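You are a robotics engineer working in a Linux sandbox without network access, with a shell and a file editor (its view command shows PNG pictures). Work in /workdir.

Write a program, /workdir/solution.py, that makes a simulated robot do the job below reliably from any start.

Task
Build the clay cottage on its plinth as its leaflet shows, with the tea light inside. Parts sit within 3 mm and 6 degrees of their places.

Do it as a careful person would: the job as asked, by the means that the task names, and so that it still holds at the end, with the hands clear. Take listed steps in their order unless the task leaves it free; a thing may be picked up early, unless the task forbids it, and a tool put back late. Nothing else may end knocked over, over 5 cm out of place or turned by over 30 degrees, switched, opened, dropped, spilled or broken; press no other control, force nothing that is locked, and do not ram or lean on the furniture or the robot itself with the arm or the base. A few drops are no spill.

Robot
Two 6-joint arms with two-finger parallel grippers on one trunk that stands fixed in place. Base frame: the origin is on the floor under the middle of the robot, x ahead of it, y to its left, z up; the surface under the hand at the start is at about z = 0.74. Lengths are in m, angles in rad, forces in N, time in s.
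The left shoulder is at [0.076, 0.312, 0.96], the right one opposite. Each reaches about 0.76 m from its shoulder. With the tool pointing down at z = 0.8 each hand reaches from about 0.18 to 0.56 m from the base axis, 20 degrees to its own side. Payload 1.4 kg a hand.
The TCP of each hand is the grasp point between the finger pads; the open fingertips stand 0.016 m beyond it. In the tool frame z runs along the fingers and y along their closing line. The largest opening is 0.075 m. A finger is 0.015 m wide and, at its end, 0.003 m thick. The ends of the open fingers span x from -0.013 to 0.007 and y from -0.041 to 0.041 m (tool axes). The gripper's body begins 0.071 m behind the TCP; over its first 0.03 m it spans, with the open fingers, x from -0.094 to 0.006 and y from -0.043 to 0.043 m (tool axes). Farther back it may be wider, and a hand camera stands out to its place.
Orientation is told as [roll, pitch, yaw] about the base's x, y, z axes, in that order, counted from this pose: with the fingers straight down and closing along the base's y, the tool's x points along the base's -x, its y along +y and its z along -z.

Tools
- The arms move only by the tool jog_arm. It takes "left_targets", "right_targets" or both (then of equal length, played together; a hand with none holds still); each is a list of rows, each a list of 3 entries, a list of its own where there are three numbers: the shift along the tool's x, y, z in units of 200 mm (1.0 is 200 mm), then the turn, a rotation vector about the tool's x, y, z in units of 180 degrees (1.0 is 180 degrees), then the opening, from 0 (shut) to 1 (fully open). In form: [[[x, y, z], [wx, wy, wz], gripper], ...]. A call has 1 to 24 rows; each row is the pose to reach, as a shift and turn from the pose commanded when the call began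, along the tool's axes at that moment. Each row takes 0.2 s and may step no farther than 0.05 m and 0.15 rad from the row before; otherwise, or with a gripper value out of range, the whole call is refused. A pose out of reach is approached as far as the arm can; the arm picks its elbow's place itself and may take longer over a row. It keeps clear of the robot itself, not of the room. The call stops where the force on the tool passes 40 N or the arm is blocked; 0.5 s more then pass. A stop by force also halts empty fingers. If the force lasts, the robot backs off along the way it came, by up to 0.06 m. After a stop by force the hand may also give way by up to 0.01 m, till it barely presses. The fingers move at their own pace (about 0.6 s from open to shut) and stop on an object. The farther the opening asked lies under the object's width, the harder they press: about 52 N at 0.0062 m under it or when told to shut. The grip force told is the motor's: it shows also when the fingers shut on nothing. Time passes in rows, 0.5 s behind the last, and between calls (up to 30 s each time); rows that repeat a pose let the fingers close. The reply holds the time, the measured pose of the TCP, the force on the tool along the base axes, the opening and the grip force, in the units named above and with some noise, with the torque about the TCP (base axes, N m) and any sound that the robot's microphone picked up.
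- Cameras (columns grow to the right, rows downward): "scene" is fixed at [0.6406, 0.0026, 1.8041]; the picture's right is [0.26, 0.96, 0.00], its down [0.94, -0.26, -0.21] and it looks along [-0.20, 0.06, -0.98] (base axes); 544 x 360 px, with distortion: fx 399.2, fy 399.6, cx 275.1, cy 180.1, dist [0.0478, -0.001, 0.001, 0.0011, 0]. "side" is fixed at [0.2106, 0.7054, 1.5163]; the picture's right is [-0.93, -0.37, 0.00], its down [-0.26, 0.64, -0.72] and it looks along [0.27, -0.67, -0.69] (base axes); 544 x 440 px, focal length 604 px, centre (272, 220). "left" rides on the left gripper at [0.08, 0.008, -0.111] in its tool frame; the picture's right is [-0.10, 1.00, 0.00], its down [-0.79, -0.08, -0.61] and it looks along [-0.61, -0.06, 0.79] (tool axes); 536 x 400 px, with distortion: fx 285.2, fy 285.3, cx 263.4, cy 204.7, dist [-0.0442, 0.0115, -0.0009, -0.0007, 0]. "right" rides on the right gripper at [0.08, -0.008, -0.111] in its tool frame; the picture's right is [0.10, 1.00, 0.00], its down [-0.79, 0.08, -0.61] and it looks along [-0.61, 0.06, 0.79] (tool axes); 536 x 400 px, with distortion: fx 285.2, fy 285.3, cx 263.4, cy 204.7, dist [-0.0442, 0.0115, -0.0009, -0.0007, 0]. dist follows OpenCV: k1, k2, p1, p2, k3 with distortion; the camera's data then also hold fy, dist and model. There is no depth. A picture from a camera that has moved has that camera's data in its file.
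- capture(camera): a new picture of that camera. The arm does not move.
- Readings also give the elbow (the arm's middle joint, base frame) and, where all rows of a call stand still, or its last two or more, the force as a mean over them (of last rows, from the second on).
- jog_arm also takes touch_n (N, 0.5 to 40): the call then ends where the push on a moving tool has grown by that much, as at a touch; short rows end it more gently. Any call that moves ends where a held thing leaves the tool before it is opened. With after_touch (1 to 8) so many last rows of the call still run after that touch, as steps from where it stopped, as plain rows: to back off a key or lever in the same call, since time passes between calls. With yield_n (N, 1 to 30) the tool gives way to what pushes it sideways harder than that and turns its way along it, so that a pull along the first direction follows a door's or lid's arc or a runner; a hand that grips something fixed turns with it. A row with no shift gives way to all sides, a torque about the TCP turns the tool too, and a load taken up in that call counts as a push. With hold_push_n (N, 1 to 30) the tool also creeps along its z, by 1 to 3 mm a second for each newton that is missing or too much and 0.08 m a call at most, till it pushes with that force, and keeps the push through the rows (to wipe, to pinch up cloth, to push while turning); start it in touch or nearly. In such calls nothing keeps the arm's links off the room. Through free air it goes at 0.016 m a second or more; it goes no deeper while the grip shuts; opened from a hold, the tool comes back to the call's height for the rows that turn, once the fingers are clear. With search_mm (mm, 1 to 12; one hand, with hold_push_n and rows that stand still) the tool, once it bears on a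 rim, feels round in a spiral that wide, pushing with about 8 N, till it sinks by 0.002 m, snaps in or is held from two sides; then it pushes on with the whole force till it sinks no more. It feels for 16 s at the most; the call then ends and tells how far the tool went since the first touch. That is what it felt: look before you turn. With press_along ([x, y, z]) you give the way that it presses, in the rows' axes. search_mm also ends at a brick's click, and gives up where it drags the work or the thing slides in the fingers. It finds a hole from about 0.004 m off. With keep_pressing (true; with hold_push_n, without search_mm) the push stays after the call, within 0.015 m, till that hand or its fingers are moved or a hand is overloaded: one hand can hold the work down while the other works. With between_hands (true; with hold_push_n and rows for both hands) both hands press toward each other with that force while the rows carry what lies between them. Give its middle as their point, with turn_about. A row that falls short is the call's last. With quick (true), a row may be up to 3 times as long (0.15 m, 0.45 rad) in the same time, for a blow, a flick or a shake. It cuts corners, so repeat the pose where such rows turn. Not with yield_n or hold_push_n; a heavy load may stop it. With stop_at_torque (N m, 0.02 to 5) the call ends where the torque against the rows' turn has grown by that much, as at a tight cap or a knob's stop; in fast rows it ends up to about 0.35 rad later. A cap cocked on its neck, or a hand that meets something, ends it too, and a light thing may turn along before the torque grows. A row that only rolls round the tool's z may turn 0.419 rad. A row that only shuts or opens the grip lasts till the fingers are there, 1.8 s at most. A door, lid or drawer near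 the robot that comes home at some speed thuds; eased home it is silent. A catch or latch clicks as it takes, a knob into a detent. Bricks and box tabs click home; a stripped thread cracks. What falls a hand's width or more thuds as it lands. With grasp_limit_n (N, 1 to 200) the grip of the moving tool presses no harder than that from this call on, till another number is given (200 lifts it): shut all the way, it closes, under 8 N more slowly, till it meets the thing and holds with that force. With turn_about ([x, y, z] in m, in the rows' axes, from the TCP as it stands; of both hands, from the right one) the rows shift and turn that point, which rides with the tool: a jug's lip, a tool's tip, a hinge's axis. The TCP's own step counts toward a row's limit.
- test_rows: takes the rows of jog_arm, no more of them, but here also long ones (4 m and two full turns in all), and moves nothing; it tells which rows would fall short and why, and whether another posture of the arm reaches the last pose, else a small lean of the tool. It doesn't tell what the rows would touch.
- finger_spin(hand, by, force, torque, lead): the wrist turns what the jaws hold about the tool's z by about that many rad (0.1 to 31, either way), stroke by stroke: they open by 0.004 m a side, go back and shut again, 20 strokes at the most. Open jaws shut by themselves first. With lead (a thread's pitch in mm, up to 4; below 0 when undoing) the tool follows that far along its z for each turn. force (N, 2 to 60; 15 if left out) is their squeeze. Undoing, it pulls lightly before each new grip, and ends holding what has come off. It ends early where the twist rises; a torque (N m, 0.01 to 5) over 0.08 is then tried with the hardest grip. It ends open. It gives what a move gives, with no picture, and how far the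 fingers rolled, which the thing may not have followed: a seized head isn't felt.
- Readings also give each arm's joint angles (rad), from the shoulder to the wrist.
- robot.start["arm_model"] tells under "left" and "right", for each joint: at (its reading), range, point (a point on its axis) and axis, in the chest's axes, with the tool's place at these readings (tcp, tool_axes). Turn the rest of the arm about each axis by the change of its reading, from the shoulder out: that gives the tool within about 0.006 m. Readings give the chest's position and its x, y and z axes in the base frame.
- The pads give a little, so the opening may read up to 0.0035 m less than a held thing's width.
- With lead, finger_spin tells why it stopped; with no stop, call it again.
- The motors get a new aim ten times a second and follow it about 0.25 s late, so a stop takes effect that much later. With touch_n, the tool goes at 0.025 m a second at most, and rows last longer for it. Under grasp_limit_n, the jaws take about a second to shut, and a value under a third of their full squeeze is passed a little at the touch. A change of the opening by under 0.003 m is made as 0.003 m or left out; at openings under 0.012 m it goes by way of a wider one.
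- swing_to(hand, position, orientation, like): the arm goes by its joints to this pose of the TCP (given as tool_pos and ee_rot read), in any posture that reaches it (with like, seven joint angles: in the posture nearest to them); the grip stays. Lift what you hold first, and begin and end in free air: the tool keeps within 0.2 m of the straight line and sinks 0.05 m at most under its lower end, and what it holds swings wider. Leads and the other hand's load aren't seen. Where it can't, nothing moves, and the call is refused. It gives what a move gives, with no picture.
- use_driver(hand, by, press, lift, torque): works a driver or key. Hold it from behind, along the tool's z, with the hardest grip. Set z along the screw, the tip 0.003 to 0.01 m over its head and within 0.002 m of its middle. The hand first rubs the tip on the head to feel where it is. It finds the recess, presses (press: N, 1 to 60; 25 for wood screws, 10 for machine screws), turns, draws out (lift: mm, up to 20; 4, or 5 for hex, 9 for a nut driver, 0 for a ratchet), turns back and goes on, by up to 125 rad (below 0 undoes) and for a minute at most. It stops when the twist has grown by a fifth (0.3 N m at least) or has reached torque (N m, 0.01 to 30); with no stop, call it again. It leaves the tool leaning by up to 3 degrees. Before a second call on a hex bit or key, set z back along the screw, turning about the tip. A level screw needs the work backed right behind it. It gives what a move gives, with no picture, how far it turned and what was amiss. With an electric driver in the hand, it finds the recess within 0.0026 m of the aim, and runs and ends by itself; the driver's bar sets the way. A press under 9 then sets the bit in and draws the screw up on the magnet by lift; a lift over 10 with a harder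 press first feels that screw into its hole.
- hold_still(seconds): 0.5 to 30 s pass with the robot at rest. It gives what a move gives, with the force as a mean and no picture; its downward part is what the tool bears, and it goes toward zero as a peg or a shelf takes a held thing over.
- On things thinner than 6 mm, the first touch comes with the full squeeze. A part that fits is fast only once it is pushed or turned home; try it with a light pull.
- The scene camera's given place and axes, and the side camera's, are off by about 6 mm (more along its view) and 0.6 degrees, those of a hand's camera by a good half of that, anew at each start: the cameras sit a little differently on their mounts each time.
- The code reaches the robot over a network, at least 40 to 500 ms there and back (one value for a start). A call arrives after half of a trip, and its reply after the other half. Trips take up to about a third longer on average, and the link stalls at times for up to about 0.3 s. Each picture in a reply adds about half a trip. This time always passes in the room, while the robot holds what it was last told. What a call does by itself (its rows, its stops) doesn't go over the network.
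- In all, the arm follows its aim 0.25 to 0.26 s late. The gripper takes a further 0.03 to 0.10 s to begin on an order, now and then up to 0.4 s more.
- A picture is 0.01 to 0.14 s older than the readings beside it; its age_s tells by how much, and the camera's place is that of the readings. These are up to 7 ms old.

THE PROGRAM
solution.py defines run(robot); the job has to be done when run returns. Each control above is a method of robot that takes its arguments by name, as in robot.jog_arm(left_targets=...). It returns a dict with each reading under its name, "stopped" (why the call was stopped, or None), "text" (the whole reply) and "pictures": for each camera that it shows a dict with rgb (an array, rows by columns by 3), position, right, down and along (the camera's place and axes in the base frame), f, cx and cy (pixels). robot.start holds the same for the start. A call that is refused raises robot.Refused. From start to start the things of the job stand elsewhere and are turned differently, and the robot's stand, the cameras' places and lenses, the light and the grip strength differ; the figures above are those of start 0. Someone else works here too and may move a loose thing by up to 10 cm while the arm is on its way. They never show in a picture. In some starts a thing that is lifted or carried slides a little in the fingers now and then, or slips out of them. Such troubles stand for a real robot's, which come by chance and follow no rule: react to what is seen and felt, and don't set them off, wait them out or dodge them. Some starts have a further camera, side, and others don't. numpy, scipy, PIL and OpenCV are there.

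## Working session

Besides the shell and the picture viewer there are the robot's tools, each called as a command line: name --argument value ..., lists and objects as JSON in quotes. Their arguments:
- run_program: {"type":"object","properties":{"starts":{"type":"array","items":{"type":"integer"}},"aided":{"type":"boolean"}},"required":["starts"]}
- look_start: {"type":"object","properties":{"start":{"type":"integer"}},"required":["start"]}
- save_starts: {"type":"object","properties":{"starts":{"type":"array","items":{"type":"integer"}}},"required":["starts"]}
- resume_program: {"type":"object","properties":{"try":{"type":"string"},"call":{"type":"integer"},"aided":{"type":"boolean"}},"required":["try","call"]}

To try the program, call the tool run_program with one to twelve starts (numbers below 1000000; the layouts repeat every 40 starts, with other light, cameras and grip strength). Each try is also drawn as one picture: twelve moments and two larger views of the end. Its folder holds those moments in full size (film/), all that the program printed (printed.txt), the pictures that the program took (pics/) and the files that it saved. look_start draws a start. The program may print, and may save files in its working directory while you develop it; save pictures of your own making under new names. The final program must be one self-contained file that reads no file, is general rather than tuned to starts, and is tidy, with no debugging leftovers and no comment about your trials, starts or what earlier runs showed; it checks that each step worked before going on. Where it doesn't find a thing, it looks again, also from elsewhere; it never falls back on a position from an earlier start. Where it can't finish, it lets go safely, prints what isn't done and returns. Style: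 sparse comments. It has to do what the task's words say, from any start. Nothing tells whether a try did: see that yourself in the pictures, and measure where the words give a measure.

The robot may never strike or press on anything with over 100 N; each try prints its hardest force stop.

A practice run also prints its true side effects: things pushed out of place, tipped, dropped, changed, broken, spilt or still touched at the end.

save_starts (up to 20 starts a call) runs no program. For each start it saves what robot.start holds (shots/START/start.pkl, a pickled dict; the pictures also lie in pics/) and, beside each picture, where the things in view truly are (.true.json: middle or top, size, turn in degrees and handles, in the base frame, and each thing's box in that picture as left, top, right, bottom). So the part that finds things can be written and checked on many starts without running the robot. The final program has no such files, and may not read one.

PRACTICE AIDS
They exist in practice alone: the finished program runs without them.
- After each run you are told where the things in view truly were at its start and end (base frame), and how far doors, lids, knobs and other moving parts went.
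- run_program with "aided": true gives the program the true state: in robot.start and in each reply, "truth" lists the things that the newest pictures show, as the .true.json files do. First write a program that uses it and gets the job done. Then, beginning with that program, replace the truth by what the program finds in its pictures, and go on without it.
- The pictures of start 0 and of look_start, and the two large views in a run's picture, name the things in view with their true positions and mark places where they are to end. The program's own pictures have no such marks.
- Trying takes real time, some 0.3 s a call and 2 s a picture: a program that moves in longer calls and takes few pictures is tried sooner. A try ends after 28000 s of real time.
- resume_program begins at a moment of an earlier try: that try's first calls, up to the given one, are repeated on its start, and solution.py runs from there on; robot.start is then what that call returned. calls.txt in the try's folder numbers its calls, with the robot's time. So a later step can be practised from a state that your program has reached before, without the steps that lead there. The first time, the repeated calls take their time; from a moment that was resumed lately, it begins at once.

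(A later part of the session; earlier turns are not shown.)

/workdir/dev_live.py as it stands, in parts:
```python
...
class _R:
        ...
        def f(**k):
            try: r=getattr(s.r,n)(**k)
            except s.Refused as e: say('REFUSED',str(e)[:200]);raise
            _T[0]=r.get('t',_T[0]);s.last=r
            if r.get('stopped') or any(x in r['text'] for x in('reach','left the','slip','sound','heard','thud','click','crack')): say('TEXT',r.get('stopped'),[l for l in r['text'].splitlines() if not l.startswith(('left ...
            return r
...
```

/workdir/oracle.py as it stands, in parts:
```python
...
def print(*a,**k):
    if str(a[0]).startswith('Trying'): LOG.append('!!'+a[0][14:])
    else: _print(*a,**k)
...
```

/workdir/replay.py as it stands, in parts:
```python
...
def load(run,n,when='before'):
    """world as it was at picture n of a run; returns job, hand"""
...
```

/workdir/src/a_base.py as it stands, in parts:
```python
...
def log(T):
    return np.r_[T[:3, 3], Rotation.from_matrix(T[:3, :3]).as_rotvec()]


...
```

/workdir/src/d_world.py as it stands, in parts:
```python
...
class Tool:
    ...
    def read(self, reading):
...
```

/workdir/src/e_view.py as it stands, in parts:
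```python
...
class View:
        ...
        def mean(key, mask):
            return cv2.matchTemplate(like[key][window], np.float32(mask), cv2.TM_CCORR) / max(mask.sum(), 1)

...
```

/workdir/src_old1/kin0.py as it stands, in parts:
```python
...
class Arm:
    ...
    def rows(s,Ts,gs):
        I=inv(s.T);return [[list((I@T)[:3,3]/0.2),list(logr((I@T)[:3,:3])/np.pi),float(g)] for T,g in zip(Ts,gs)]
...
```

View /tmp/a.png

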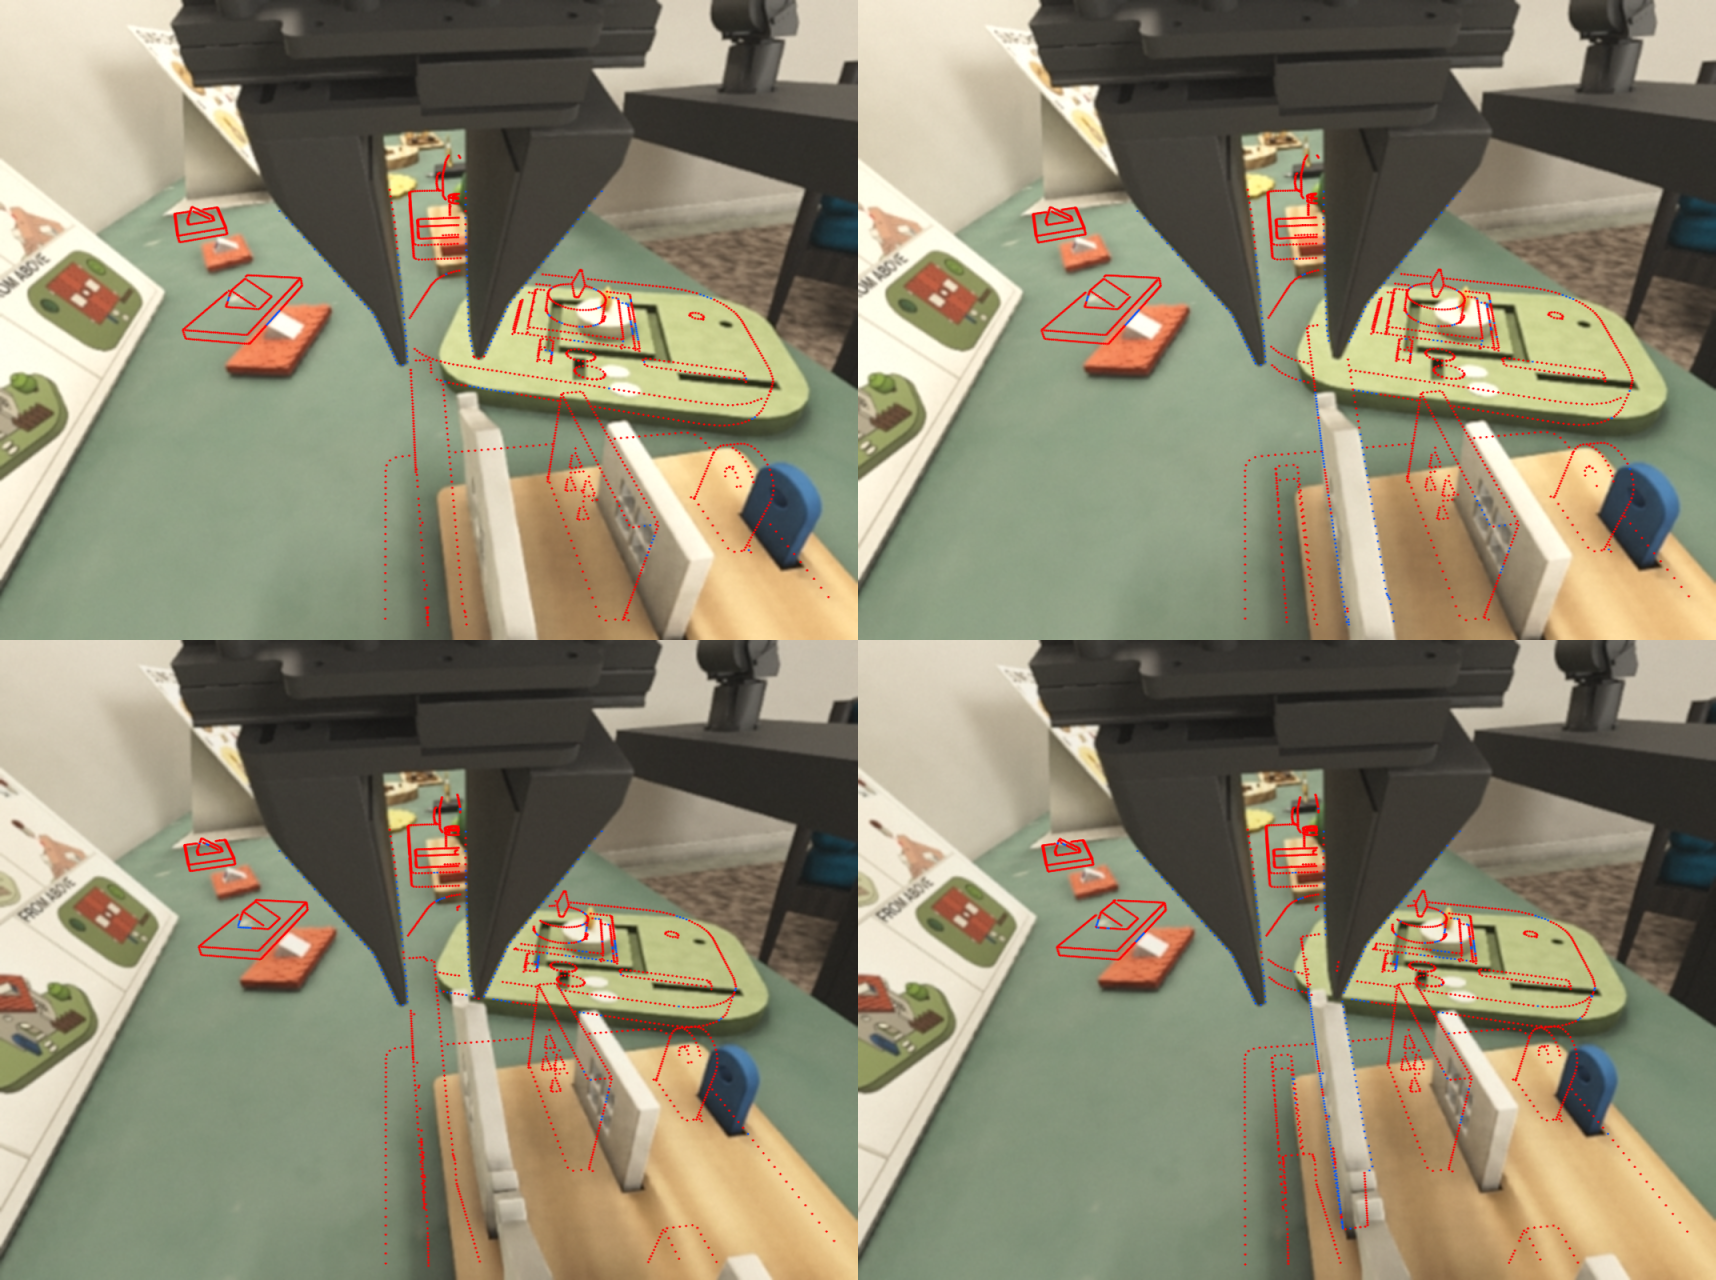

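```bash
cd /workdir && ls runs/039_start359/pics | sed -n '1,12p'; cat runs/039_start359/pics/$(ls runs/039_start359/pics | grep json | sed -n 20p); cat > t.py <<'E'
exec(open('/workdir/replay.py').read())
import json
np.set_printoptions(precision=2,suppress=True,linewidth=200)
for d in sorted(glob.glob('/workdir/runs/039_*')):
    run=d.split('/')[-1];S=pickle.load(open(d+'/log.pkl','rb'));rows=[]
    fs=sorted(glob.glob(f'{d}/pics/*.png'),key=lambda f:(int(f.split('/')[-1].split('_')[0]),f));n0=len([f for f in fs if '/000_' in f])
    calls=[l.split() for l in open(d+'/calls.txt') if l[0].isdigit()];ci=[k for k,c in enumerate(calls) if c[3]=='capture']
    for e in S:
        if e['side']=='scene': continue
        k=e['side']=='right';a,b=e['after']['tools'][k],e['before']['tools'][k];dq=a['reading']-b['reading']
        age=json.load(open(fs[e['n']-4+n0][:-3]+'json')).get('age_s');c=ci[e['n']-4]
        slack=a['errors'][-1]
        rows.append((e['n'],calls[c-1][3]=='jog_arm',float(calls[c][1])-float(calls[c-1][1]),age,np.abs(dq).max()*1e3,np.abs(slack[:4]).max()*1e3,dq[2]*1e3,slack[2]*1e3))
    r=np.array(rows,float);f=r[:,1]>0
    print(run,'dt %.2f age %.2f'%(r[f,2].mean(),r[:,3].mean()),'first: dq %.1f slack %.1f | second: dq %.1f slack %.1f'%(np.median(r[f,4]),np.median(r[f,5]),np.median(r[~f,4]),np.median(r[~f,5])),'corr %.2f'%np.corrcoef(r[f,6],r[f,7])[0,1], 'corr2 %.2f'%np.corrcoef(r[~f,6],r[~f,7])[0,1])
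    if '359' in run: print(r[np.isin(r[:,0],[58,59,70,83,84])])
E
python3 t.py
```

```text
000_left.json
000_left.png
000_right.json
000_right.png
000_scene.json
000_scene.png
000_side.json
000_side.png
003_scene.json
003_scene.png
007_left.json
007_left.png
{"position": [0.5935, -0.1676, 0.9684], "right": [0.8957, -0.189, 0.4026], "down": [-0.3879, -0.7748, 0.4992], "along": [0.2177, -0.6033, -0.7673], "f": 285.2, "cx": 263.4, "cy": 204.7, "fy": 285.3, "dist": [-0.0442, 0.0115, -0.0009, -0.0007, 0], "model": "radial", "age_s": 0.042}039_start173 dt 0.10 age 0.12 first: dq 4.0 slack 1.6 | second: dq 8.8 slack 1.5 corr -0.15 corr2 -0.41
039_start321 dt 0.23 age 0.04 first: dq 4.3 slack 1.8 | second: dq 5.1 slack 1.5 corr 0.01 corr2 -0.11
039_start323 dt 0.12 age 0.04 first: dq 4.1 slack 2.0 | second: dq 4.4 slack 2.3 corr -0.18 corr2 0.15
039_start327 dt 0.07 age 0.13 first: dq 3.4 slack 1.5 | second: dq 7.8 slack 1.7 corr 0.02 corr2 0.28
039_start330 dt 0.06 age 0.03 first: dq 2.4 slack 2.0 | second: dq 4.8 slack 1.7 corr 0.04 corr2 0.02
039_start337 dt 0.08 age 0.04 first: dq 3.3 slack 1.7 | second: dq 8.9 slack 2.0 corr -0.46 corr2 -0.22
039_start342 dt 0.08 age 0.11 first: dq 4.6 slack 2.3 | second: dq 10.1 slack 1.9 corr -0.27 corr2 -0.21
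039_start345 dt 0.09 age 0.09 first: dq 2.8 slack 1.8 | second: dq 3.4 slack 2.1 corr -0.13 corr2 0.02
039_start348 dt 0.08 age 0.03 first: dq 3.3 slack 1.8 | second: dq 4.1 slack 1.6 corr 0.25 corr2 -0.23
039_start352 dt 0.30 age 0.08 first: dq 3.3 slack 1.6 | second: dq 8.3 slack 1.8 corr 0.13 corr2 0.06
039_start356 dt 0.06 age 0.04 first: dq 2.8 slack 1.2 | second: dq 3.5 slack 1.5 corr 0.01 corr2 0.21
039_start359 dt 0.08 age 0.03 first: dq 3.1 slack 1.7 | second: dq 3.8 slack 1.6 corr -0.19 corr2 -0.34
[[ 58.     1.     0.1    0.02   6.78   2.04   6.78  -0.66]
 [ 59.     1.     0.     0.04   4.34   1.27   4.34  -0.36]
 [ 70.     1.     0.1    0.04  10.34   1.24  10.34  -0.17]
 [ 83.     1.     0.1    0.03   8.78  41.16   8.78 -41.16]
 [ 84.     1.     0.1    0.03  10.87   2.75  10.87  -2.75]]
```

```bash
cd /workdir && wc -l src/*.py && cat src/g_hand.py
```

```text
   172 src/a_base.py
   263 src/b_geo.py
   135 src/c_kit.py
   172 src/d_world.py
   406 src/e_view.py
   179 src/f_scene.py
   261 src/g_hand.py
   213 src/h_plan.py
   669 src/i_job.py
  2470 total


# ---------------------------------------------------------------- moving

CRUISE, STROKE, ARM_PAD = TABLE + 0.1, 0.045, 0.045
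LEVEL = np.array([1, 1, 0, 0, 0, 1])
# Per joint: the torque per radian that it lags behind its order, and how far friction lets it lag.
STIFFNESS = np.array([80, 80, 80, 10, 10, 10])
STICKING = np.array([1.8, 6.5, 4, 3, 3, 2.8]) * 1e-3


class Trouble(Exception):
    """A step did not go as planned."""


def lifted(q, by):
    """The arm drawn up at the shoulder, with the hand keeping its lean as far as it can."""
    q = q.copy()
    q[1] -= by
    q[3] = min(q[3] + by, UPPER[3] - 0.1)
    return q


def hand_shape(T, opening):
    return [Block(gripper_at(round(opening * 1e4)), T), Block(WRIST, T)]


def arm_shape(s, q, opening):
    frames = links(s, q)
    return hand_shape(frames[-1], opening) + [Block(model, frames[j]) for j, model in LIMBS.items()]


@functools.lru_cache(maxsize=None)
def padded(model):
    model = copy.copy(model)
    model.hulls = [planes - (0, 0, 0, ARM_PAD) for planes in model.hulls]
    model.bounds = model.bounds[0] - ARM_PAD, model.bounds[1] + ARM_PAD
    return model


def keep_out(blocks):
    """The room that the robot keeps free round an arm."""
    return [Block(padded(block.model), block.T) for block in blocks]


class Hand:
    """One arm with its gripper and camera. Poses are true ones unless they are called orders."""

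    def __init__(self, world, side):
        self.world, self.robot, self.side, self.s = world, world.robot, side, SIGN[side]
        start = self.robot.start
        self.tool = Tool(world.filter, self.s, np.delete(start[side + '_joint angles'], 2))
        self.camera = Frame(world.filter, side)
        self.camera.put(self.tool, camera_mount(self.s), spread((2, 2, 4), 0.25))
        self.body = Frame(world.filter, 'gripper', GRIPPER)
        self.body.put(self.tool, np.eye(4), spread(0.03, 0.01))
        self.held, self.width = None, 0.0
        self.note(start)
        self.order = self.aim = self.read_pose()
        self.grip = self.opening
        self.home = tool_pose(shoulder(self.s) + rz(self.s * 55 * DEG) @ (0.3, 0, 0.03), self.s * 55 * DEG, 10 * DEG)

    def note(self, reply):
        self.tool.read(np.delete(reply[self.side + '_joint angles'], 2))
        self.opening = reply[self.side + '_grip_width']
        self.body.model = gripper_at(round(self.opening * 1e4))

    @property
    def T(self):
        return self.tool.T

    def shape(self):
        return arm_shape(self.s, self.tool.q, self.opening)

    def read_pose(self):
        return links(self.s, self.tool.reading)[-1]

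    def trunk_room(self, postures, opening):
        """How far the hand stays from the robot's own body, which the robot judges by its readings."""
        blocks = [block for q in self.tool.readings_for(postures) for block in hand_shape(links(self.s, q)[-1], opening)]
        return Crowd([Block(TRUNK, np.eye(4))], 0).room(blocks)

    def orders_for(self, postures):
        """Orders that lead through true postures, each joint being told a little more for its friction."""
        readings = self.tool.readings_for(postures).clip(LOWER + 0.012, UPPER - 0.012)
        steps = np.diff([self.tool.reading, *readings], axis=0)
        self.aim = links(self.s, readings[-1])[-1]
        return [links(self.s, q)[-1] for q in readings + STICKING * (steps / STICKING / 0.3).clip(-1, 1)]

    def joints_for(self, T):
        q = solve_joints(self.s, T)
        q = q.clip(LOWER + self.tool.errors[0], UPPER + self.tool.errors[0])
        if norm(difference(links(self.s, q)[-1], T) * (1, 1, 1, 0.1, 0.1, 0.1)) > 0.012:
            raise Trouble(f"a pose is out of the {self.side} arm's reach")
        return q

    def pressing(self, T, point, force):
        """The posture to aim at so that the soft arm, held up at a pose, pushes with a force at a point."""
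        q = self.joints_for(T)
        torques = [F[:3, :3] @ axis @ np.cross(point - F[:3, 3], force) for F, axis in zip(links(self.s, q), joint_axes(self.s))]
        return q + torques / STIFFNESS

    def send(self, orders, grips=None):
        """Plays orders as rows. Returns whether all of them ran."""
        grips = grips or [self.grip] * len(orders)
        for first in range(0, len(orders), 24):
            batch = list(zip(orders, grips))[first:first + 24]
            steps = [(log(inv(self.order) @ T), grip) for T, grip in batch]
            rows = [[(d[:3] / 0.2).tolist(), (d[3:] / np.pi).tolist(), float(np.clip(grip / FULL_OPENING, 0, 1))] for d, grip in steps]
            try:
                reply = self.robot.jog_arm(**{self.side + '_targets': rows})
            except self.robot.Refused as refusal:
                raise Trouble(f'the {self.side} arm refused a move: {refusal}') from None
            self.note(reply)
            whole = not reply['stopped'] and 'out of reach' not in reply['text']
            told, (self.order, self.grip) = [self.order, *orders[first:]], batch[-1]
            if not whole:
                self.order = self.aim = self.read_pose()
            if not reply['stopped'] and (short := re.search(r'\(row (\d+): .*short by ([\d.]+) m', reply['text'])):
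                reached, missed = told[int(short[1]) - 1:][:2]
                self.order = between(missed, reached, min(float(short[2]) / (norm((missed - reached)[:3, 3]) + 1e-6), 1))
            if self.held and self.opening < self.width - 0.005:
                part, self.held = self.held, None
                part.lose()
                raise Trouble(f'the {part.kind} slipped out of the fingers')
            if 'other arm' in reply['text'] or reply['stopped']:
                raise Trouble(f'the {self.side} arm was stopped')
            if not whole:
                return False
        return True

    def towards(self, goals, step):
        """Orders that lead through the goals in straight lines."""
        orders = [self.order]
        for goal in goals:
            origin, gap = orders[-1], log(inv(orders[-1]) @ goal)
            n = int(max(norm(gap[:3]) / step, norm(gap[3:]) / min(0.13, 5 * step))) + 1
            orders += [between(origin, goal, (k + 1) / n) for k in range(n)]
        return orders[1:]

    def follow(self, postures, step):
        return self.send(self.towards(self.orders_for(postures), step))

    def go(self, *poses, step=0.02):
        return self.follow([self.joints_for(T) for T in poses], step)

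    def settle(self, free=True):
        """Learns from where a move has ended what the robot takes its order to be. Large gaps count only in free air."""
        gap = difference(self.read_pose(), self.aim)
        usual = gap.clip(-spread(3, 1), spread(3, 1))
        self.order = moved(self.order, 0.3 * usual + (gap - usual) * free)

    def lower(self, T, step=0.02):
        """Goes down through what should be free air, a short way at a time."""
        start = self.T
        count = int((start[2, 3] - T[2, 3]) / 0.026) + 1 if start[2, 3] > T[2, 3] else 1
        for k in range(count):
            goal = between(start, T, (k + 1) / count)
            self.go(goal, step=step)
            if self.T[2, 3] > goal[2, 3] + 0.008:
                self.send([self.order] * 3)
            if self.T[2, 3] > goal[2, 3] + 0.01:
                self.go(raised(self.T, 0.01))
                raise Trouble(f'the {self.side} hand came down on something')
            self.settle(False)

        """Moves the fingers, with the arm at ease where it is."""
        self.go(self.T)
        self.send([self.order], [opening])

    def route(self, goal, margin=0.02):
        """Joint waypoints to a posture, over everything that stands in the way."""
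        start, rng = self.tool.q, self.world.rng
        crowd = self.world.crowd([self.held], keep_out(self.world.other(self).shape()))
        unknown = Crowd([], CRUISE - margin)

        def room(q):
            gripper, wrist, _, *limbs = arm_shape(self.s, q, self.opening)
            blocks = [gripper, wrist, *limbs] + ([Block(self.held.model, gripper.T @ self.held.local)] if self.held else [])
            ahead = app(inv(links(self.s, q)[0]) @ gripper.T, (-0.044, 0, -0.1663))[0]
            return gripper.T[:3, 3], np.r_[crowd.rooms(blocks), ahead - 0.04, unknown.room(blocks)]

        ends = [room(start), room(goal)]
        slopes = np.r_[np.full(len(crowd.solids) + 2, 0.15), 0.3]

        @functools.lru_cache(maxsize=None)
        def free(a, b):
            way = np.linspace(a, b, int(np.abs(np.subtract(a, b)) @ (20, 20, 16, 10, 10, 5)) + 2)
            for at, left in map(room, rng.permutation(way)):
                needed = np.minimum(*[had - 0.003 + slopes * norm(at - end) for end, had in ends])
                if np.any(left < needed.clip(max=margin)):
                    return False
            return True

        lifts = sorted(itertools.product((0, 0.1, 0.2, 0.35, 0.5), repeat=2), key=lambda pair: sum(pair) + max(pair))
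        ways = [(start, lifted(start, up), lifted(goal, down), goal) for up, down in lifts]
        for _ in range(60):
            via = lifted(start + rng.uniform(0, 1, 6) * (goal - start) + rng.normal(0, 0.25, 6), rng.uniform(0.1, 0.7))
            up, down = rng.choice((0, 0.1, 0.2, 0.35), 2)
            ways.append((start, lifted(start, up), via.clip(LOWER + 0.3, UPPER - 0.3), lifted(goal, down), goal))
        for way in ways:
            if all(free(tuple(a), tuple(b)) for a, b in zip(way, way[1:]) if norm(b - a) > 0):
                return way

    def travel(self, T, grip=None):
        """Goes to a pose in free air, if there is a way; the other arm makes room if it has to."""
        goal, other = self.joints_for(T), self.world.other(self)
        if T is not self.home and not other.held and Crowd(keep_out(other.shape()), 0).room(arm_shape(self.s, goal, self.opening)) < 0.015:
            other.park()
        way = self.route(goal)
        if way is None and T is not self.home and not other.held:
            other.park()
            way = self.route(goal)
        way = way or self.route(goal, 0.01)
        if way is None:
            return False
        postures = [q for a, b in zip(way, way[1:]) if norm(b - a) > 0
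                    for q in np.linspace(a, b, int(np.abs(b - a) @ (14, 14, 12, 8, 8, 7) / 1.5) + 2)[1:]]
        orders = self.towards(self.orders_for(postures or [goal]), 0.04)
        grips = [self.grip if grip is None or k < len(orders) - 3 else grip for k in range(len(orders))]
        if not self.send(orders, grips) and norm(self.T[:3, 3] - T[:3, 3]) > 0.02:
            raise Trouble(f'the {self.side} arm was stopped on its way')
        self.settle()
        return True

    def reach(self, T, grip=None):
        if not self.travel(T, grip):
            raise Trouble(f'there is no free way for the {self.side} arm')

    def over(self, T, least):
        """A pose with a clear way down to that height over another; at cruising height where the arm reaches so far."""
        crowd, low = self.world.crowd([self.held]), raised(T, least)
        inward = np.r_[(shoulder(self.s) - T[:3, 3])[:2], 0]
        inward /= norm(inward)

        def rooms(at):
            return crowd.rooms(hand_shape(at, self.opening) + ([Block(self.held.model, at @ self.held.local)] if self.held else []))

        rise, had = max(least, CRUISE + 0.02 - T[2, 3] + (0.05 if self.held else 0)), rooms(low) - 0.001
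        needed, least_spare = had.clip(max=np.clip(had.min(), 0.003, 0.01)), min(self.tool.solve(low)[1] - 0.01, 0)
        changes = (0, 0), (0, 8), (15, 0), (0, 16), (30, 0), (0, -10), (-20, 0)
        for height, (pull, lean) in itertools.product(np.linspace(rise, least, 4), changes):
            above = moved(raised(T, height), np.r_[inward * pull * MM, np.cross((0, 0, lean * DEG), inward)])
            way = np.array([between(above, low, share) for share in np.linspace(0, 1, 7)[:-1]])
            spare = self.tool.solve(way)[1]
            if spare[0] > 0.06 and spare.min() > least_spare and rooms(above).min() > 0.015 and all(np.all(rooms(at) > needed) for at in way[1:]):
                return above
        return low

    def withdraw(self):
        """Rises straight out from between things, then on to cruising height."""
        ups = [raised(self.T, height) for height in (0, 0.015, 0.03, STROKE)]
        ups = [T for T in ups if self.tool.solve(T)[1] > -0.05] or ups[:1]
        self.go(ups[-1], step=0.012)
        self.go(self.over(self.T, 0))
        self.settle()

    def park(self):
        if norm(log(inv(self.T) @ self.home) * (1, 1, 1, 0.1, 0.1, 0.1)) > 0.06:
            self.travel(self.home)
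```

```bash
cd /workdir && cat src/i_job.py | head -420
```

```text
# ---------------------------------------------------------------- the job

PECKS, TRIES = 6, 18
GROUND = Block(None, np.eye(4))
COVERS = {'tea light': 'roof', 'doorway gable': 'roof', 'window gable': 'roof', 'wall': 'roof', 'roof': 'ridge', 'ridge': 'chimney'}


def landmarks(model, T, below=np.inf):
    points = model.points[model.points[:, 2] < below]
    return app(T, points[::1 + len(points) // 16])


class Job:
    def __init__(self, robot):
        self.world = World(robot)
        self.hands, self.plinth = self.world.hands, self.world.plinth
        self.parts, self.boards = [self.world[name] for name in PARTS], [self.world[name] for name in STORE]
        self.slides, self.attempts, self.troubles = 0, collections.Counter(), collections.Counter()
        self.dragged = collections.defaultdict(lambda: np.zeros(6))

    def holder(self, part):
        return next((hand for hand in self.hands if hand.held is part), None)

    def riders(self, thing):
        return [part for part in self.parts if part.parent is thing]

    # ------------------------------------------------------------ finding

    def free_hands(self):
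        return [hand for hand in self.hands if not hand.held]

    def look_at(self, points, focus, distance=0.24, steepness=50 * DEG, hands=None, **options):
        for _ in range(3):
            hand, T = viewpoint(self.world, hands or self.free_hands(), points, distance, steepness, **options)
            if hand and (norm(log(inv(hand.T) @ T)) < 1e-6 or hand.travel(T, FULL_OPENING)):
                return self.world.look(hand, focus)
            distance *= 1.15
        raise Trouble('no camera can be brought to see the place')

    def inspect(self, thing):
        """Whether a close look shows the thing where it is thought to be."""
        across, ends_alike = np.zeros(3), thing.kind == 'roof' and thing.parent is None
        for side in -1, 1, -1:
            view = self.look_at(landmarks(thing.model, thing.T), [thing, thing.parent], 0.2 + thing.model.radius / 2, ignore=[thing],
                                across=across, towards=side * ends_alike * thing.T[:3, 0])
            if view.found[thing].absent or view.found[thing].good and (not ends_alike or self.world.face(view, thing)):
                return view.found[thing].good
            across = view.camera.T[:3, 2] * (2, 2, 0) * (not ends_alike)
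        return view.found[thing].good

    def views_of_table(self):
        for hand in self.free_hands():
            hand.park()
        yield self.world.look()
        for x, y in itertools.product((0.38, 0.56), (0, 0.22, -0.22)):
            yield self.look_at(np.array([[x, y, TABLE + 0.03]]), [], 0.34, 65 * DEG)

    def locate(self, thing):
        """Makes sure where a thing is, searching the table if it isn't where it was."""
        if thing.known and self.inspect(thing):
            return
        if thing.parent:
            self.locate(thing.parent)
            if self.inspect(thing):
                return
        thing.lose()
        for view in self.views_of_table():
            if self.world.spot(view, thing) and self.inspect(thing):
                return self.world.unclutter(thing)
            thing.local = None
        raise Trouble(f'the {thing.kind} is nowhere to be seen')

    def get_bearings(self, strict):
        """Finds everything, and lets each arm learn its errors by seeing the plinth from several postures."""
        world = self.world
        for hand in self.hands:
            hand.park()
        world.survey()
        if not self.plinth.known:
            self.locate(self.plinth)
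        for hand in self.hands:
            across = np.zeros(3)
            for distance, steepness in (0.32, 65), (0.26, 50), (0.24, 60):
                points = landmarks(self.plinth.model, self.plinth.T)
                view = self.look_at(points, [self.plinth], distance, steepness * DEG, [hand], ignore=[self.plinth], across=across)
                if not view.found[self.plinth].good or strict and any(view.found[board].absent for board in self.boards):
                    raise Trouble(f'the {hand.side} camera does not see things where they were')
                hand.tool.untried = False
                view.match([hand.body])
                across = view.camera.T[:3, 2] * (2, 2, 0)
            hand.park()
        for thing in world.things.values():
            if thing.parent is None and thing is not self.plinth:
                self.locate(thing)

    # ------------------------------------------------------------ planning

    def places(self, part):
        """The part's free places, each as the thing it rests on and the pose there."""
        if part.kind == 'chimney':
            return [(self.world['ridge'], ON_RIDGE)]
        twins = [other for other in self.parts if other.kind == part.kind and other is not part and other.known]
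        return [(self.plinth, place) for place in PLACES[part.kind]
                if all(norm((self.plinth.T @ place - twin.T)[:3, 3]) > 0.012 for twin in twins)]

    def seated(self, part):
        """Whether the part is at one of its places, with something to spare: the less, the harder it is to do better."""
        if part.parent is not self.plinth:
            return False
        error, middle = inv(self.world.socket(part)) @ part.local, part.model.middle * (0, 0, 1)
        allowed = min(1.9 + 0.2 * self.attempts[part] + 0.2 * bool(self.covers(part)), 3) * MM
        return norm(app(error, middle) - middle) < allowed and norm(log(error)[3:]) < 4.5 * DEG

    def covers(self, part):
        """The parts of a later step that rest on this one or shut it in."""
        return [other for other in self.riders(self.plinth) if other.kind == COVERS.get(part.kind)]

    def gables(self):
        return [part for part in self.riders(self.plinth) if 'gable' in part.kind]

    def holds(self, part):
        """A part in the hand has only the grasp that it is in."""
        hand = self.holder(part)
        return (inv(part.local)[None], np.array([hand.width]), np.zeros(1)) if hand else grasps(part.kind)

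    def around(self, part):
        """The other bodies, with those that are seated taken as standing just right."""
        return [Block(body.model, self.plinth.T @ self.world.socket(body)) if body in self.parts and self.seated(body) else body
                for body in self.world.bodies() if body is not part]

    def stand(self, part, T=None, gap=TAKE_GAP, stroke=STROKE):
        return Stand(self.hands, part.kind, part.T if T is None else T, self.around(part), gap, stroke, self.holds(part))

    def takes(self, part):
        if self.holder(part):
            return np.array([[[0 if hand.held is part else np.inf]] for hand in self.hands])
        return self.stand(part).costs()

    def direct_plan(self, part, noise=0.0):
        takes = self.takes(part)
        plans = [best_plan(self.world, takes, self.stand(part, base.T @ place, LEAVE_GAP, stroke_of(part.kind)), base, noise)
                 for base, place in self.places(part)]
        return min(plans, key=lambda plan: plan.cost)

    def clear_for(self, thing, T, margin, ignore=(), extra=()):
        """Whether a thing would stand on the table at that pose without touching anything."""
        group = [thing, *self.riders(thing)]
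        crowd, sides = self.world.crowd([*group, *ignore], extra), ConvexHull(self.world.top).equations
        crowd.floor = 0
        overhang = (app(T, thing.model.verts)[:, :2] @ sides[:, :2].T + sides[:, 2]).max()
        return overhang < 0.01 and crowd.room([Block(body.model, T @ inv(thing.T) @ body.T) for body in group]) > margin - thing.model.fuzz

    def relay_plan(self, part, reserved=()):
        """A move to a free spot on the table, best one from which the part can be taken to its place."""
        bodies = self.around(part)
        stand = functools.partial(Stand, self.hands, part.kind)
        leaves = np.min([stand(base.T @ place, bodies, LEAVE_GAP, stroke_of(part.kind)).costs().min(2) for base, place in self.places(part)], 0)
        leaves += grasps(part.kind)[2]
        rest = pose((0, 0, TABLE - part.model.verts[:, 2].min()))
        takes, holds = self.takes(part), self.holds(part)
        arriving, leaving = stand(rest, [], TAKE_GAP, holds=holds), stand(rest, [], TAKE_GAP)
        spots = []
        for x, y, yaw in self.world.rng.uniform((0.24, -0.34, -np.pi), (0.6, 0.34, np.pi), (2000, 3)):
            move = pose((x, y, 0), rz(yaw))
            if len(spots) < 200 and self.clear_for(part, move @ rest, 0.016, extra=reserved):
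                tight = 2.5 * (not self.clear_for(part, move @ rest, 0.03, extra=reserved))
                there = (takes.min(2) + arriving.costs(move).min(2) + arriving.base_costs).min() + norm(part.T[:2, 3] - (x, y))
                spots.append((tight + there + min((leaving.costs(move).min(2) + leaves).min(), 2 * HOPELESS), tight, move @ rest))
        best = np.inf, None
        for cost, tight, T in sorted(spots, key=cheapness):
            if cost < best[0]:
                plan = best_plan(self.world, takes, self.stand(part, T), GROUND)
                cost = tight + plan.cost + min((stand(T, bodies, TAKE_GAP).costs().min(2) + leaves).min(), 2 * HOPELESS)
                best = min(best, (cost, plan), key=cheapness)
        if best[0] > 2 * HOPELESS and not (best[1] and (reserved or self.holder(part))):
            raise Trouble(f'no grasp brings the {part.kind} to its place')
        return best[1]

    def rest_plan(self, part):
        """A move that leaves a part safe for later: back in the peg board if it belongs there, else on the table."""
        board, slot = self.world['peg board'], STORE['peg board'].get(part.name)
        if slot is not None:
            target = self.stand(part, board.T @ raised(slot, -0.008 - slot[2, 3]), LEAVE_GAP)
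            if (plan := best_plan(self.world, self.takes(part), target, board)).cost < HOPELESS:
                return plan
        return self.relay_plan(part)

    def effort(self, part):
        """How hard the part is to bring to its place, as a function of how its board or the plinth is moved."""
        source = self.stand(part)
        free = PLACES[part.kind] if part.kind == 'chimney' else [place for _, place in self.places(part)]
        place = free[-part.name.endswith('2')]
        bodies = [self.plinth] + [Block(MODELS[kind], self.plinth.T @ other) for kind, other in finished_before(part.kind) if other is not place]
        target = Stand(self.hands, part.kind, self.plinth.T @ place, bodies, LEAVE_GAP, stroke_of(part.kind))
        takes, leaves = source.costs().min(2), target.costs().min(2)
        if part.parent is None:
            takes = takes.clip(max=2.5)
        elif np.isinf(takes.min()):
            takes = 1 + source.costs(pose(0.2 * (shoulder(np.sign(part.T[1, 3])) - part.T[:3, 3]) * (1, 1, 0))).min(2)

        def cost(thing, move):
            total = takes + target.costs(move).min(2) if thing is self.plinth else source.costs(move).min(2) + leaves
            return min((total + source.base_costs).min(), 2 * HOPELESS)
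        return cost

    def efforts(self, thing):
        """The costs of all parts that are still to come from a board or to the plinth, as a function of its pose."""
        parts = [part for part in self.parts if part.known and not self.seated(part) and not self.holder(part)]
        efforts = [self.effort(part) for part in parts if thing in (self.plinth, part.parent)]
        return lambda T: np.array([0] + [effort(thing, T @ inv(thing.T)) for effort in efforts])

    def bring_near(self, thing, anyway=False):
        """Slides the plinth or a board to where the arms manage its parts better, loose parts making way. Returns whether it did."""
        rng, efforts, is_plinth = self.world.rng, self.efforts(thing), thing is self.plinth
        now = efforts(thing.T)
        if now.max() < AWKWARD and not anyway:
            return False
        loose = [part for part in self.riders(None) if part.known and self.takes(part).min() < AWKWARD]
        inward = np.r_[(0.36, 0 if is_plinth else 0.3 * np.sign(thing.T[1, 3])) - thing.T[:2, 3], 0, 0, 0, 0]
        options = [(np.inf if anyway else now.sum() + now.max() - 1.5, np.zeros(6), [], [])]
        for k in range(400):
            scatter = rng.normal(0, spread(45, 30 * is_plinth) * LEVEL)
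            by = scatter + inward * rng.uniform(0, 1) if k < 280 else 0.3 * scatter + min(options, key=cheapness)[1]
            way = [Block(thing.model, moved(thing.T, by * share)) for share in (1, 0.75, 0.5, 0.25)]
            clear = all(self.clear_for(thing, block.T, margin, loose) for block, margin in zip(way, (0.014, 0.01, 0.007, 0.003)))
            if clear and norm(by[:3]) > 0.03 * anyway:
                costs, blocking = efforts(way[0].T), [part for part in loose if Crowd(way, 0).room([part]) < 0.02]
                trouble = (12 if is_plinth else 25) * norm(by[:3]) + 1.5 * abs(by[5]) + 3 * len(blocking)
                options.append((costs.sum() + costs.max() + trouble, by, way, blocking))
        for cost, by, way, blocking in sorted(options, key=cheapness)[:20]:
            if cost < options[0][0] and self.handle_for(thing, by):
                for part in blocking:
                    self.carry(part, self.relay_plan(part, way))
                return self.slide(thing, by)
        return False

    def make_room(self, part):
        """Slides a board or the plinth away from a loose part that it hems in. Returns whether that would help."""
        options = []
        for thing in self.plinth, *self.boards:
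            group = [thing, *self.riders(thing)]
            for angle, length in itertools.product(range(0, 360, 30), (0.025, 0.045)):
                by = np.r_[rz(angle * DEG) @ (length, 0, 0), 0, 0, 0]
                if norm((thing.T - part.T)[:2, 3]) < 0.25 and self.clear_for(thing, moved(thing.T, by), 0.005):
                    bodies = [Block(body.model, moved(body.T, by)) if body in group else body for body in self.world.bodies() if body is not part]
                    options.append((Stand(self.hands, part.kind, part.T, bodies, TAKE_GAP).costs().min() + 10 * length, thing, by))
        return any(self.slide(thing, by) for cost, thing, by in sorted(options, key=cheapness) if cost < HOPELESS)

    def put_back(self, board):
        """Slides a board that is empty back to about where it stood. Returns whether it did."""
        dragged = self.dragged[board]
        if self.riders(board) or norm(dragged[:3]) < 0.036 and abs(dragged[5]) < 18 * DEG:
            return False
        self.locate(board)
        rests = sorted(self.world.rng.normal(0, spread(14, 5) * LEVEL, (80, 6)), key=lambda rest: norm(rest - 0.15 * dragged))
        ways = [rest - dragged for rest in rests if norm(rest[:3]) < 0.03]
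        return any(all(self.clear_for(board, moved(board.T, by * share), 0.003) for share in (1, 0.5)) and self.slide(board, by) for by in ways)

    # ------------------------------------------------------------ handling

    def approach(self, hand, thing, take, opening):
        """Comes down on a thing by eye, to a pose in its frame. From high up it may lie outside the picture."""
        def above(height):
            return thing.T @ raised(take, height) if thing.kind in PLATES else raised(thing.T @ take, height)

        hand.reach(hand.over(raised(above(STROKE), -STROKE), STROKE), opening)
        for height in None, STROKE, 0.022:
            if height:
                hand.lower(above(height))
            found = self.world.look(hand, [thing, thing.parent]).found
            if found[thing].absent or (height or found[thing].edges > 40) and not (found[thing].good or found[thing.parent].good):
                self.world.doubted.add(thing.root)
                raise Trouble(f'the {thing.kind} is not where it was')

    def grasp(self, part, plan, gap=TAKE_GAP):
        hand = plan.hand
        self.approach(hand, part, plan.take, plan.width + gap)
        for _ in range(3):
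            hand.lower(part.T @ plan.take, 0.008)
            self.world.look(hand, [part])
            if (error := norm(log(inv(part.T @ plan.take) @ hand.T)[:3])) < 0.002:
                break
        if error > 0.006:
            raise Trouble(f'the {hand.side} hand does not get round the {part.kind}')
        hand.set_grip(0)
        if not -0.005 < hand.opening - plan.width < max(0.003, gap - 0.01):
            self.release(hand, plan.width, part)
            raise Trouble(f'the fingers missed the {part.kind}')

    def release(self, hand, width, part):
        """Takes the strain off, opens as wide as there is room for, and leaves upwards."""
        crowd = Crowd([body for body in self.world.bodies() if body is not part and body.model.mats[0] not in (LAWN, WOOD)], 0)
        gaps = [gap for gap in (0.012, 0.016, 0.022) if part in self.parts
                and crowd.room([block for h in (0, 0.02) for block in hand_shape(raised(hand.T, h), width + gap)]) > 0.003]
        hand.set_grip(max(width, hand.opening) + max(gaps, default=LEAVE_GAP))
        hand.withdraw()

    def handle_for(self, thing, by):
        """How to hold a thing to slide it so: a loose part by any hold, a base by free grooves or by a part that stands in it."""
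        move, options = moved(thing.T, by) @ inv(thing.T), []
        for handle in [thing] + [part for part in self.riders(thing) if thing is not self.plinth or part.kind in PLATES]:
            if thing in self.parts:
                stand = Stand(self.hands, thing.kind, thing.T, self.around(thing), 2 * TAKE_GAP, holds=scant_holds(thing.kind))
            else:
                stand = self.stand(handle, gap=0.006 if handle is thing else TAKE_GAP)
            total = stand.costs() + stand.costs(move) + stand.base_costs[:, None]
            total += 0 if handle is thing else 15 * norm(handle.local[:2, 3]) + (handle.kind in ROUND)
            h, g, k = np.unravel_index(total.argmin(), total.shape)
            options.append((Plan(total[h, g, k], self.hands[h], stand.widths[g], stand.turns[k] @ stand.G[g], None, None), handle, stand.gap))
        return min((option for option in options if np.isfinite(option[0].cost)), key=lambda option: option[0].cost, default=None)

    def drag(self, hand, thing, by):
        """Moves a held thing over the table in short steps, each with the force that it has shown to need."""
        start, in_hand, weights = thing.T, inv(hand.T) @ thing.T, np.array([1, 1, 0, 0, 0, 0.08])
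        length, done, force = norm(by * weights), 0, 2.5
        for _ in range(12 + int(length / 0.01)):
            share = min(done + 0.012 / length, 1)
            aim = moved(start, by * share)
            hand.follow([hand.pressing(aim @ inv(in_hand), aim[:3, 3], force * by[:3] / length - (0, 0, 1.5))], 0.008)
            felt = difference(hand.T @ in_hand, start) * LEVEL
            thing.put(None, moved(start, felt), spread((3, 3, 0.5), (0.1, 0.1, 3)))
            done = (felt * weights) @ (by * weights) / length ** 2
            if (1 - done) * length < 0.005:
                return
            force = np.clip(force + 120 * (share - done) * length, 0, 10)

    def slide(self, thing, by):
        """Drags a thing over the table. Returns whether a grasp allowed it."""
        if not (hold := self.handle_for(thing, by)):
            return False
        plan, handle, gap = hold
        self.world.other(plan.hand).park()
        self.grasp(handle, plan, gap)
        before = thing.T
        try:
            self.drag(plan.hand, thing, by)
        finally:
            self.dragged[thing] += difference(thing.T, before) * LEVEL
            self.release(plan.hand, plan.width, handle)
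        felt = thing.T
        self.locate(thing)
        self.dragged[thing] += difference(thing.T, felt) * LEVEL
        return True

    def fetch(self, part):
        """Drags a part that no grasp can lift to where one can. Returns whether it did."""
        options = []
        for angle, length in itertools.product(range(0, 360, 30), (0.05, 0.09)):
            by = np.r_[rz(angle * DEG) @ (length, 0, 0), 0, 0, 0]
            there = moved(part.T, by)
            if self.clear_for(part, there, 0.012) and self.clear_for(part, moved(part.T, by / 2), 0.004):
                reach = min(norm(there[:2, 3] - shoulder(hand.s)[:2]) for hand in self.hands)
                options.append((min(self.stand(part, there).costs().min(), 5) + 10 * abs(reach - 0.4), by))
        return any(self.slide(part, by) for _, by in sorted(options, key=cheapness))

    def nudge(self, part):
        """Sweeps aside the near corner of a roof that is beyond any hold, so that its end turns to the arm. Returns whether it could."""
        hand = min(self.hands, key=lambda hand: norm(part.T[:2, 3] - shoulder(hand.s)[:2]))
        outward = pose(part.T[:3, 3], rz(np.arctan2(*(part.T[:3, 3] - shoulder(hand.s))[1::-1])))
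        x, y, _ = min(app(inv(outward) @ part.T, part.model.verts) / MM, key=cheapness)
        fingertip = tool_pose((0, 0, 0), pitch=50 * DEG) @ spot(-6, 0, -14.3)
        way = np.array([outward @ spot(x + 12, y + np.sign(y) * aside, 2) @ fingertip for aside in (32, -30)])
        clear = Crowd(self.around(part), 0).room([block for T in way for block in hand_shape(T, 0)]) > 0.002
        if part.kind != 'roof' or not clear or np.isinf(strain(hand, way, STROKE).max()):
            return False
        start, end = inv(part.T) @ way
        self.world.other(hand).park()
        self.approach(hand, part, start, 0)
        hand.lower(part.T @ start, 0.008)
        hand.follow([hand.pressing(T, T[:3, 3], np.array([0, 0, -0.7])) for T in (part.T @ start, part.T @ end)], 0.005)
        part.loosen(spread((8, 8, 0.5), (0.1, 0.1, 15)))
        hand.withdraw()
        self.locate(part)
        return True

    def supports(self, plan):
        """What may shift under a part that is being put in."""
        return [self.plinth] + [board for board in self.boards if board is plan.base]

    def station(self, part, plan):
        """Sets the other hand to watch the part's foot where it is to go, clear of the arm that carries it."""
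        hand, leave = plan.hand, plan.base.T @ plan.leave
        poses = [raised(T, height) for T in (leave, part.T) for height in (0, 0.04, 0.08)]
        poses += [leave @ lead(part.kind, way.hover, way.side)[0] for gate in self.gates(part, plan) for way in self.ways(part, plan, gate)]
        busy = [block for T in poses for block in arm_shape(hand.s, solve_joints(hand.s, T @ plan.take), plan.width + TAKE_GAP)]
        across = (leave @ plan.take @ hand.camera.local)[:3, 2] * (1.5, 1.5, 0)
        try:
            view = self.look_at(landmarks(part.model, raised(leave, 0.008), 0.025), self.supports(plan), 0.24, 30 * DEG,
                                [self.world.other(hand)], ignore=[part], busy=busy, across=across)
        except Trouble:
            self.world.other(hand).park()
            return
        if view.found[plan.base].absent:
            raise Trouble(f'the {plan.base.kind} is not where it was')

    def pick(self, part, plan):
        hand = plan.hand
        self.grasp(part, plan)
        offset = log(inv(hand.T) @ part.T @ plan.take) * (1, 0, 1, 0, 1, 0)
        part.put(hand.tool, exp(offset) @ inv(plan.take), spread((1, 0.3, 1), (0.6, 1.5, 0.6)))
        hand.held, hand.width = part, plan.width
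        hand.withdraw()
        self.world.look(hand)

    def gates(self, part, plan):
        return [ONTO_TABLE] if plan.base is GROUND else GATES[part.kind]

    def ways(self, part, plan, gate):
        """The forms of a gate that the arm can reach, those that leave most room for the part and for the hand first."""
        leave, take, options = plan.base.T @ plan.leave, inv(part.local) if self.holder(part) else plan.take, []
        crowd = Crowd([body for body in self.around(part) if body is not plan.base], 0)
        square = rz(np.arctan2(-take[0, 1], take[1, 1]) * (part.kind in ROUND))
        for share, a, b in itertools.product((1, 0.5, 0), (1, -1) if gate.hover.tip else (1,), (1, -1) if gate.hover.lean else (1,)):
            way = eased(gate, share)._replace(side=square @ np.diag([a, b, 1]))
            poses = np.array([leave @ lead(part.kind, move, way.side)[0] for move in [way.hover] + [stage[-1] for stage in way.stages[:3]]])
            postures, spares = plan.hand.tool.solve(poses @ take)
            spare = min(spares.min(), 10 * (plan.hand.trunk_room(postures, plan.width) - 0.006))
            if spare > 0.02:
```

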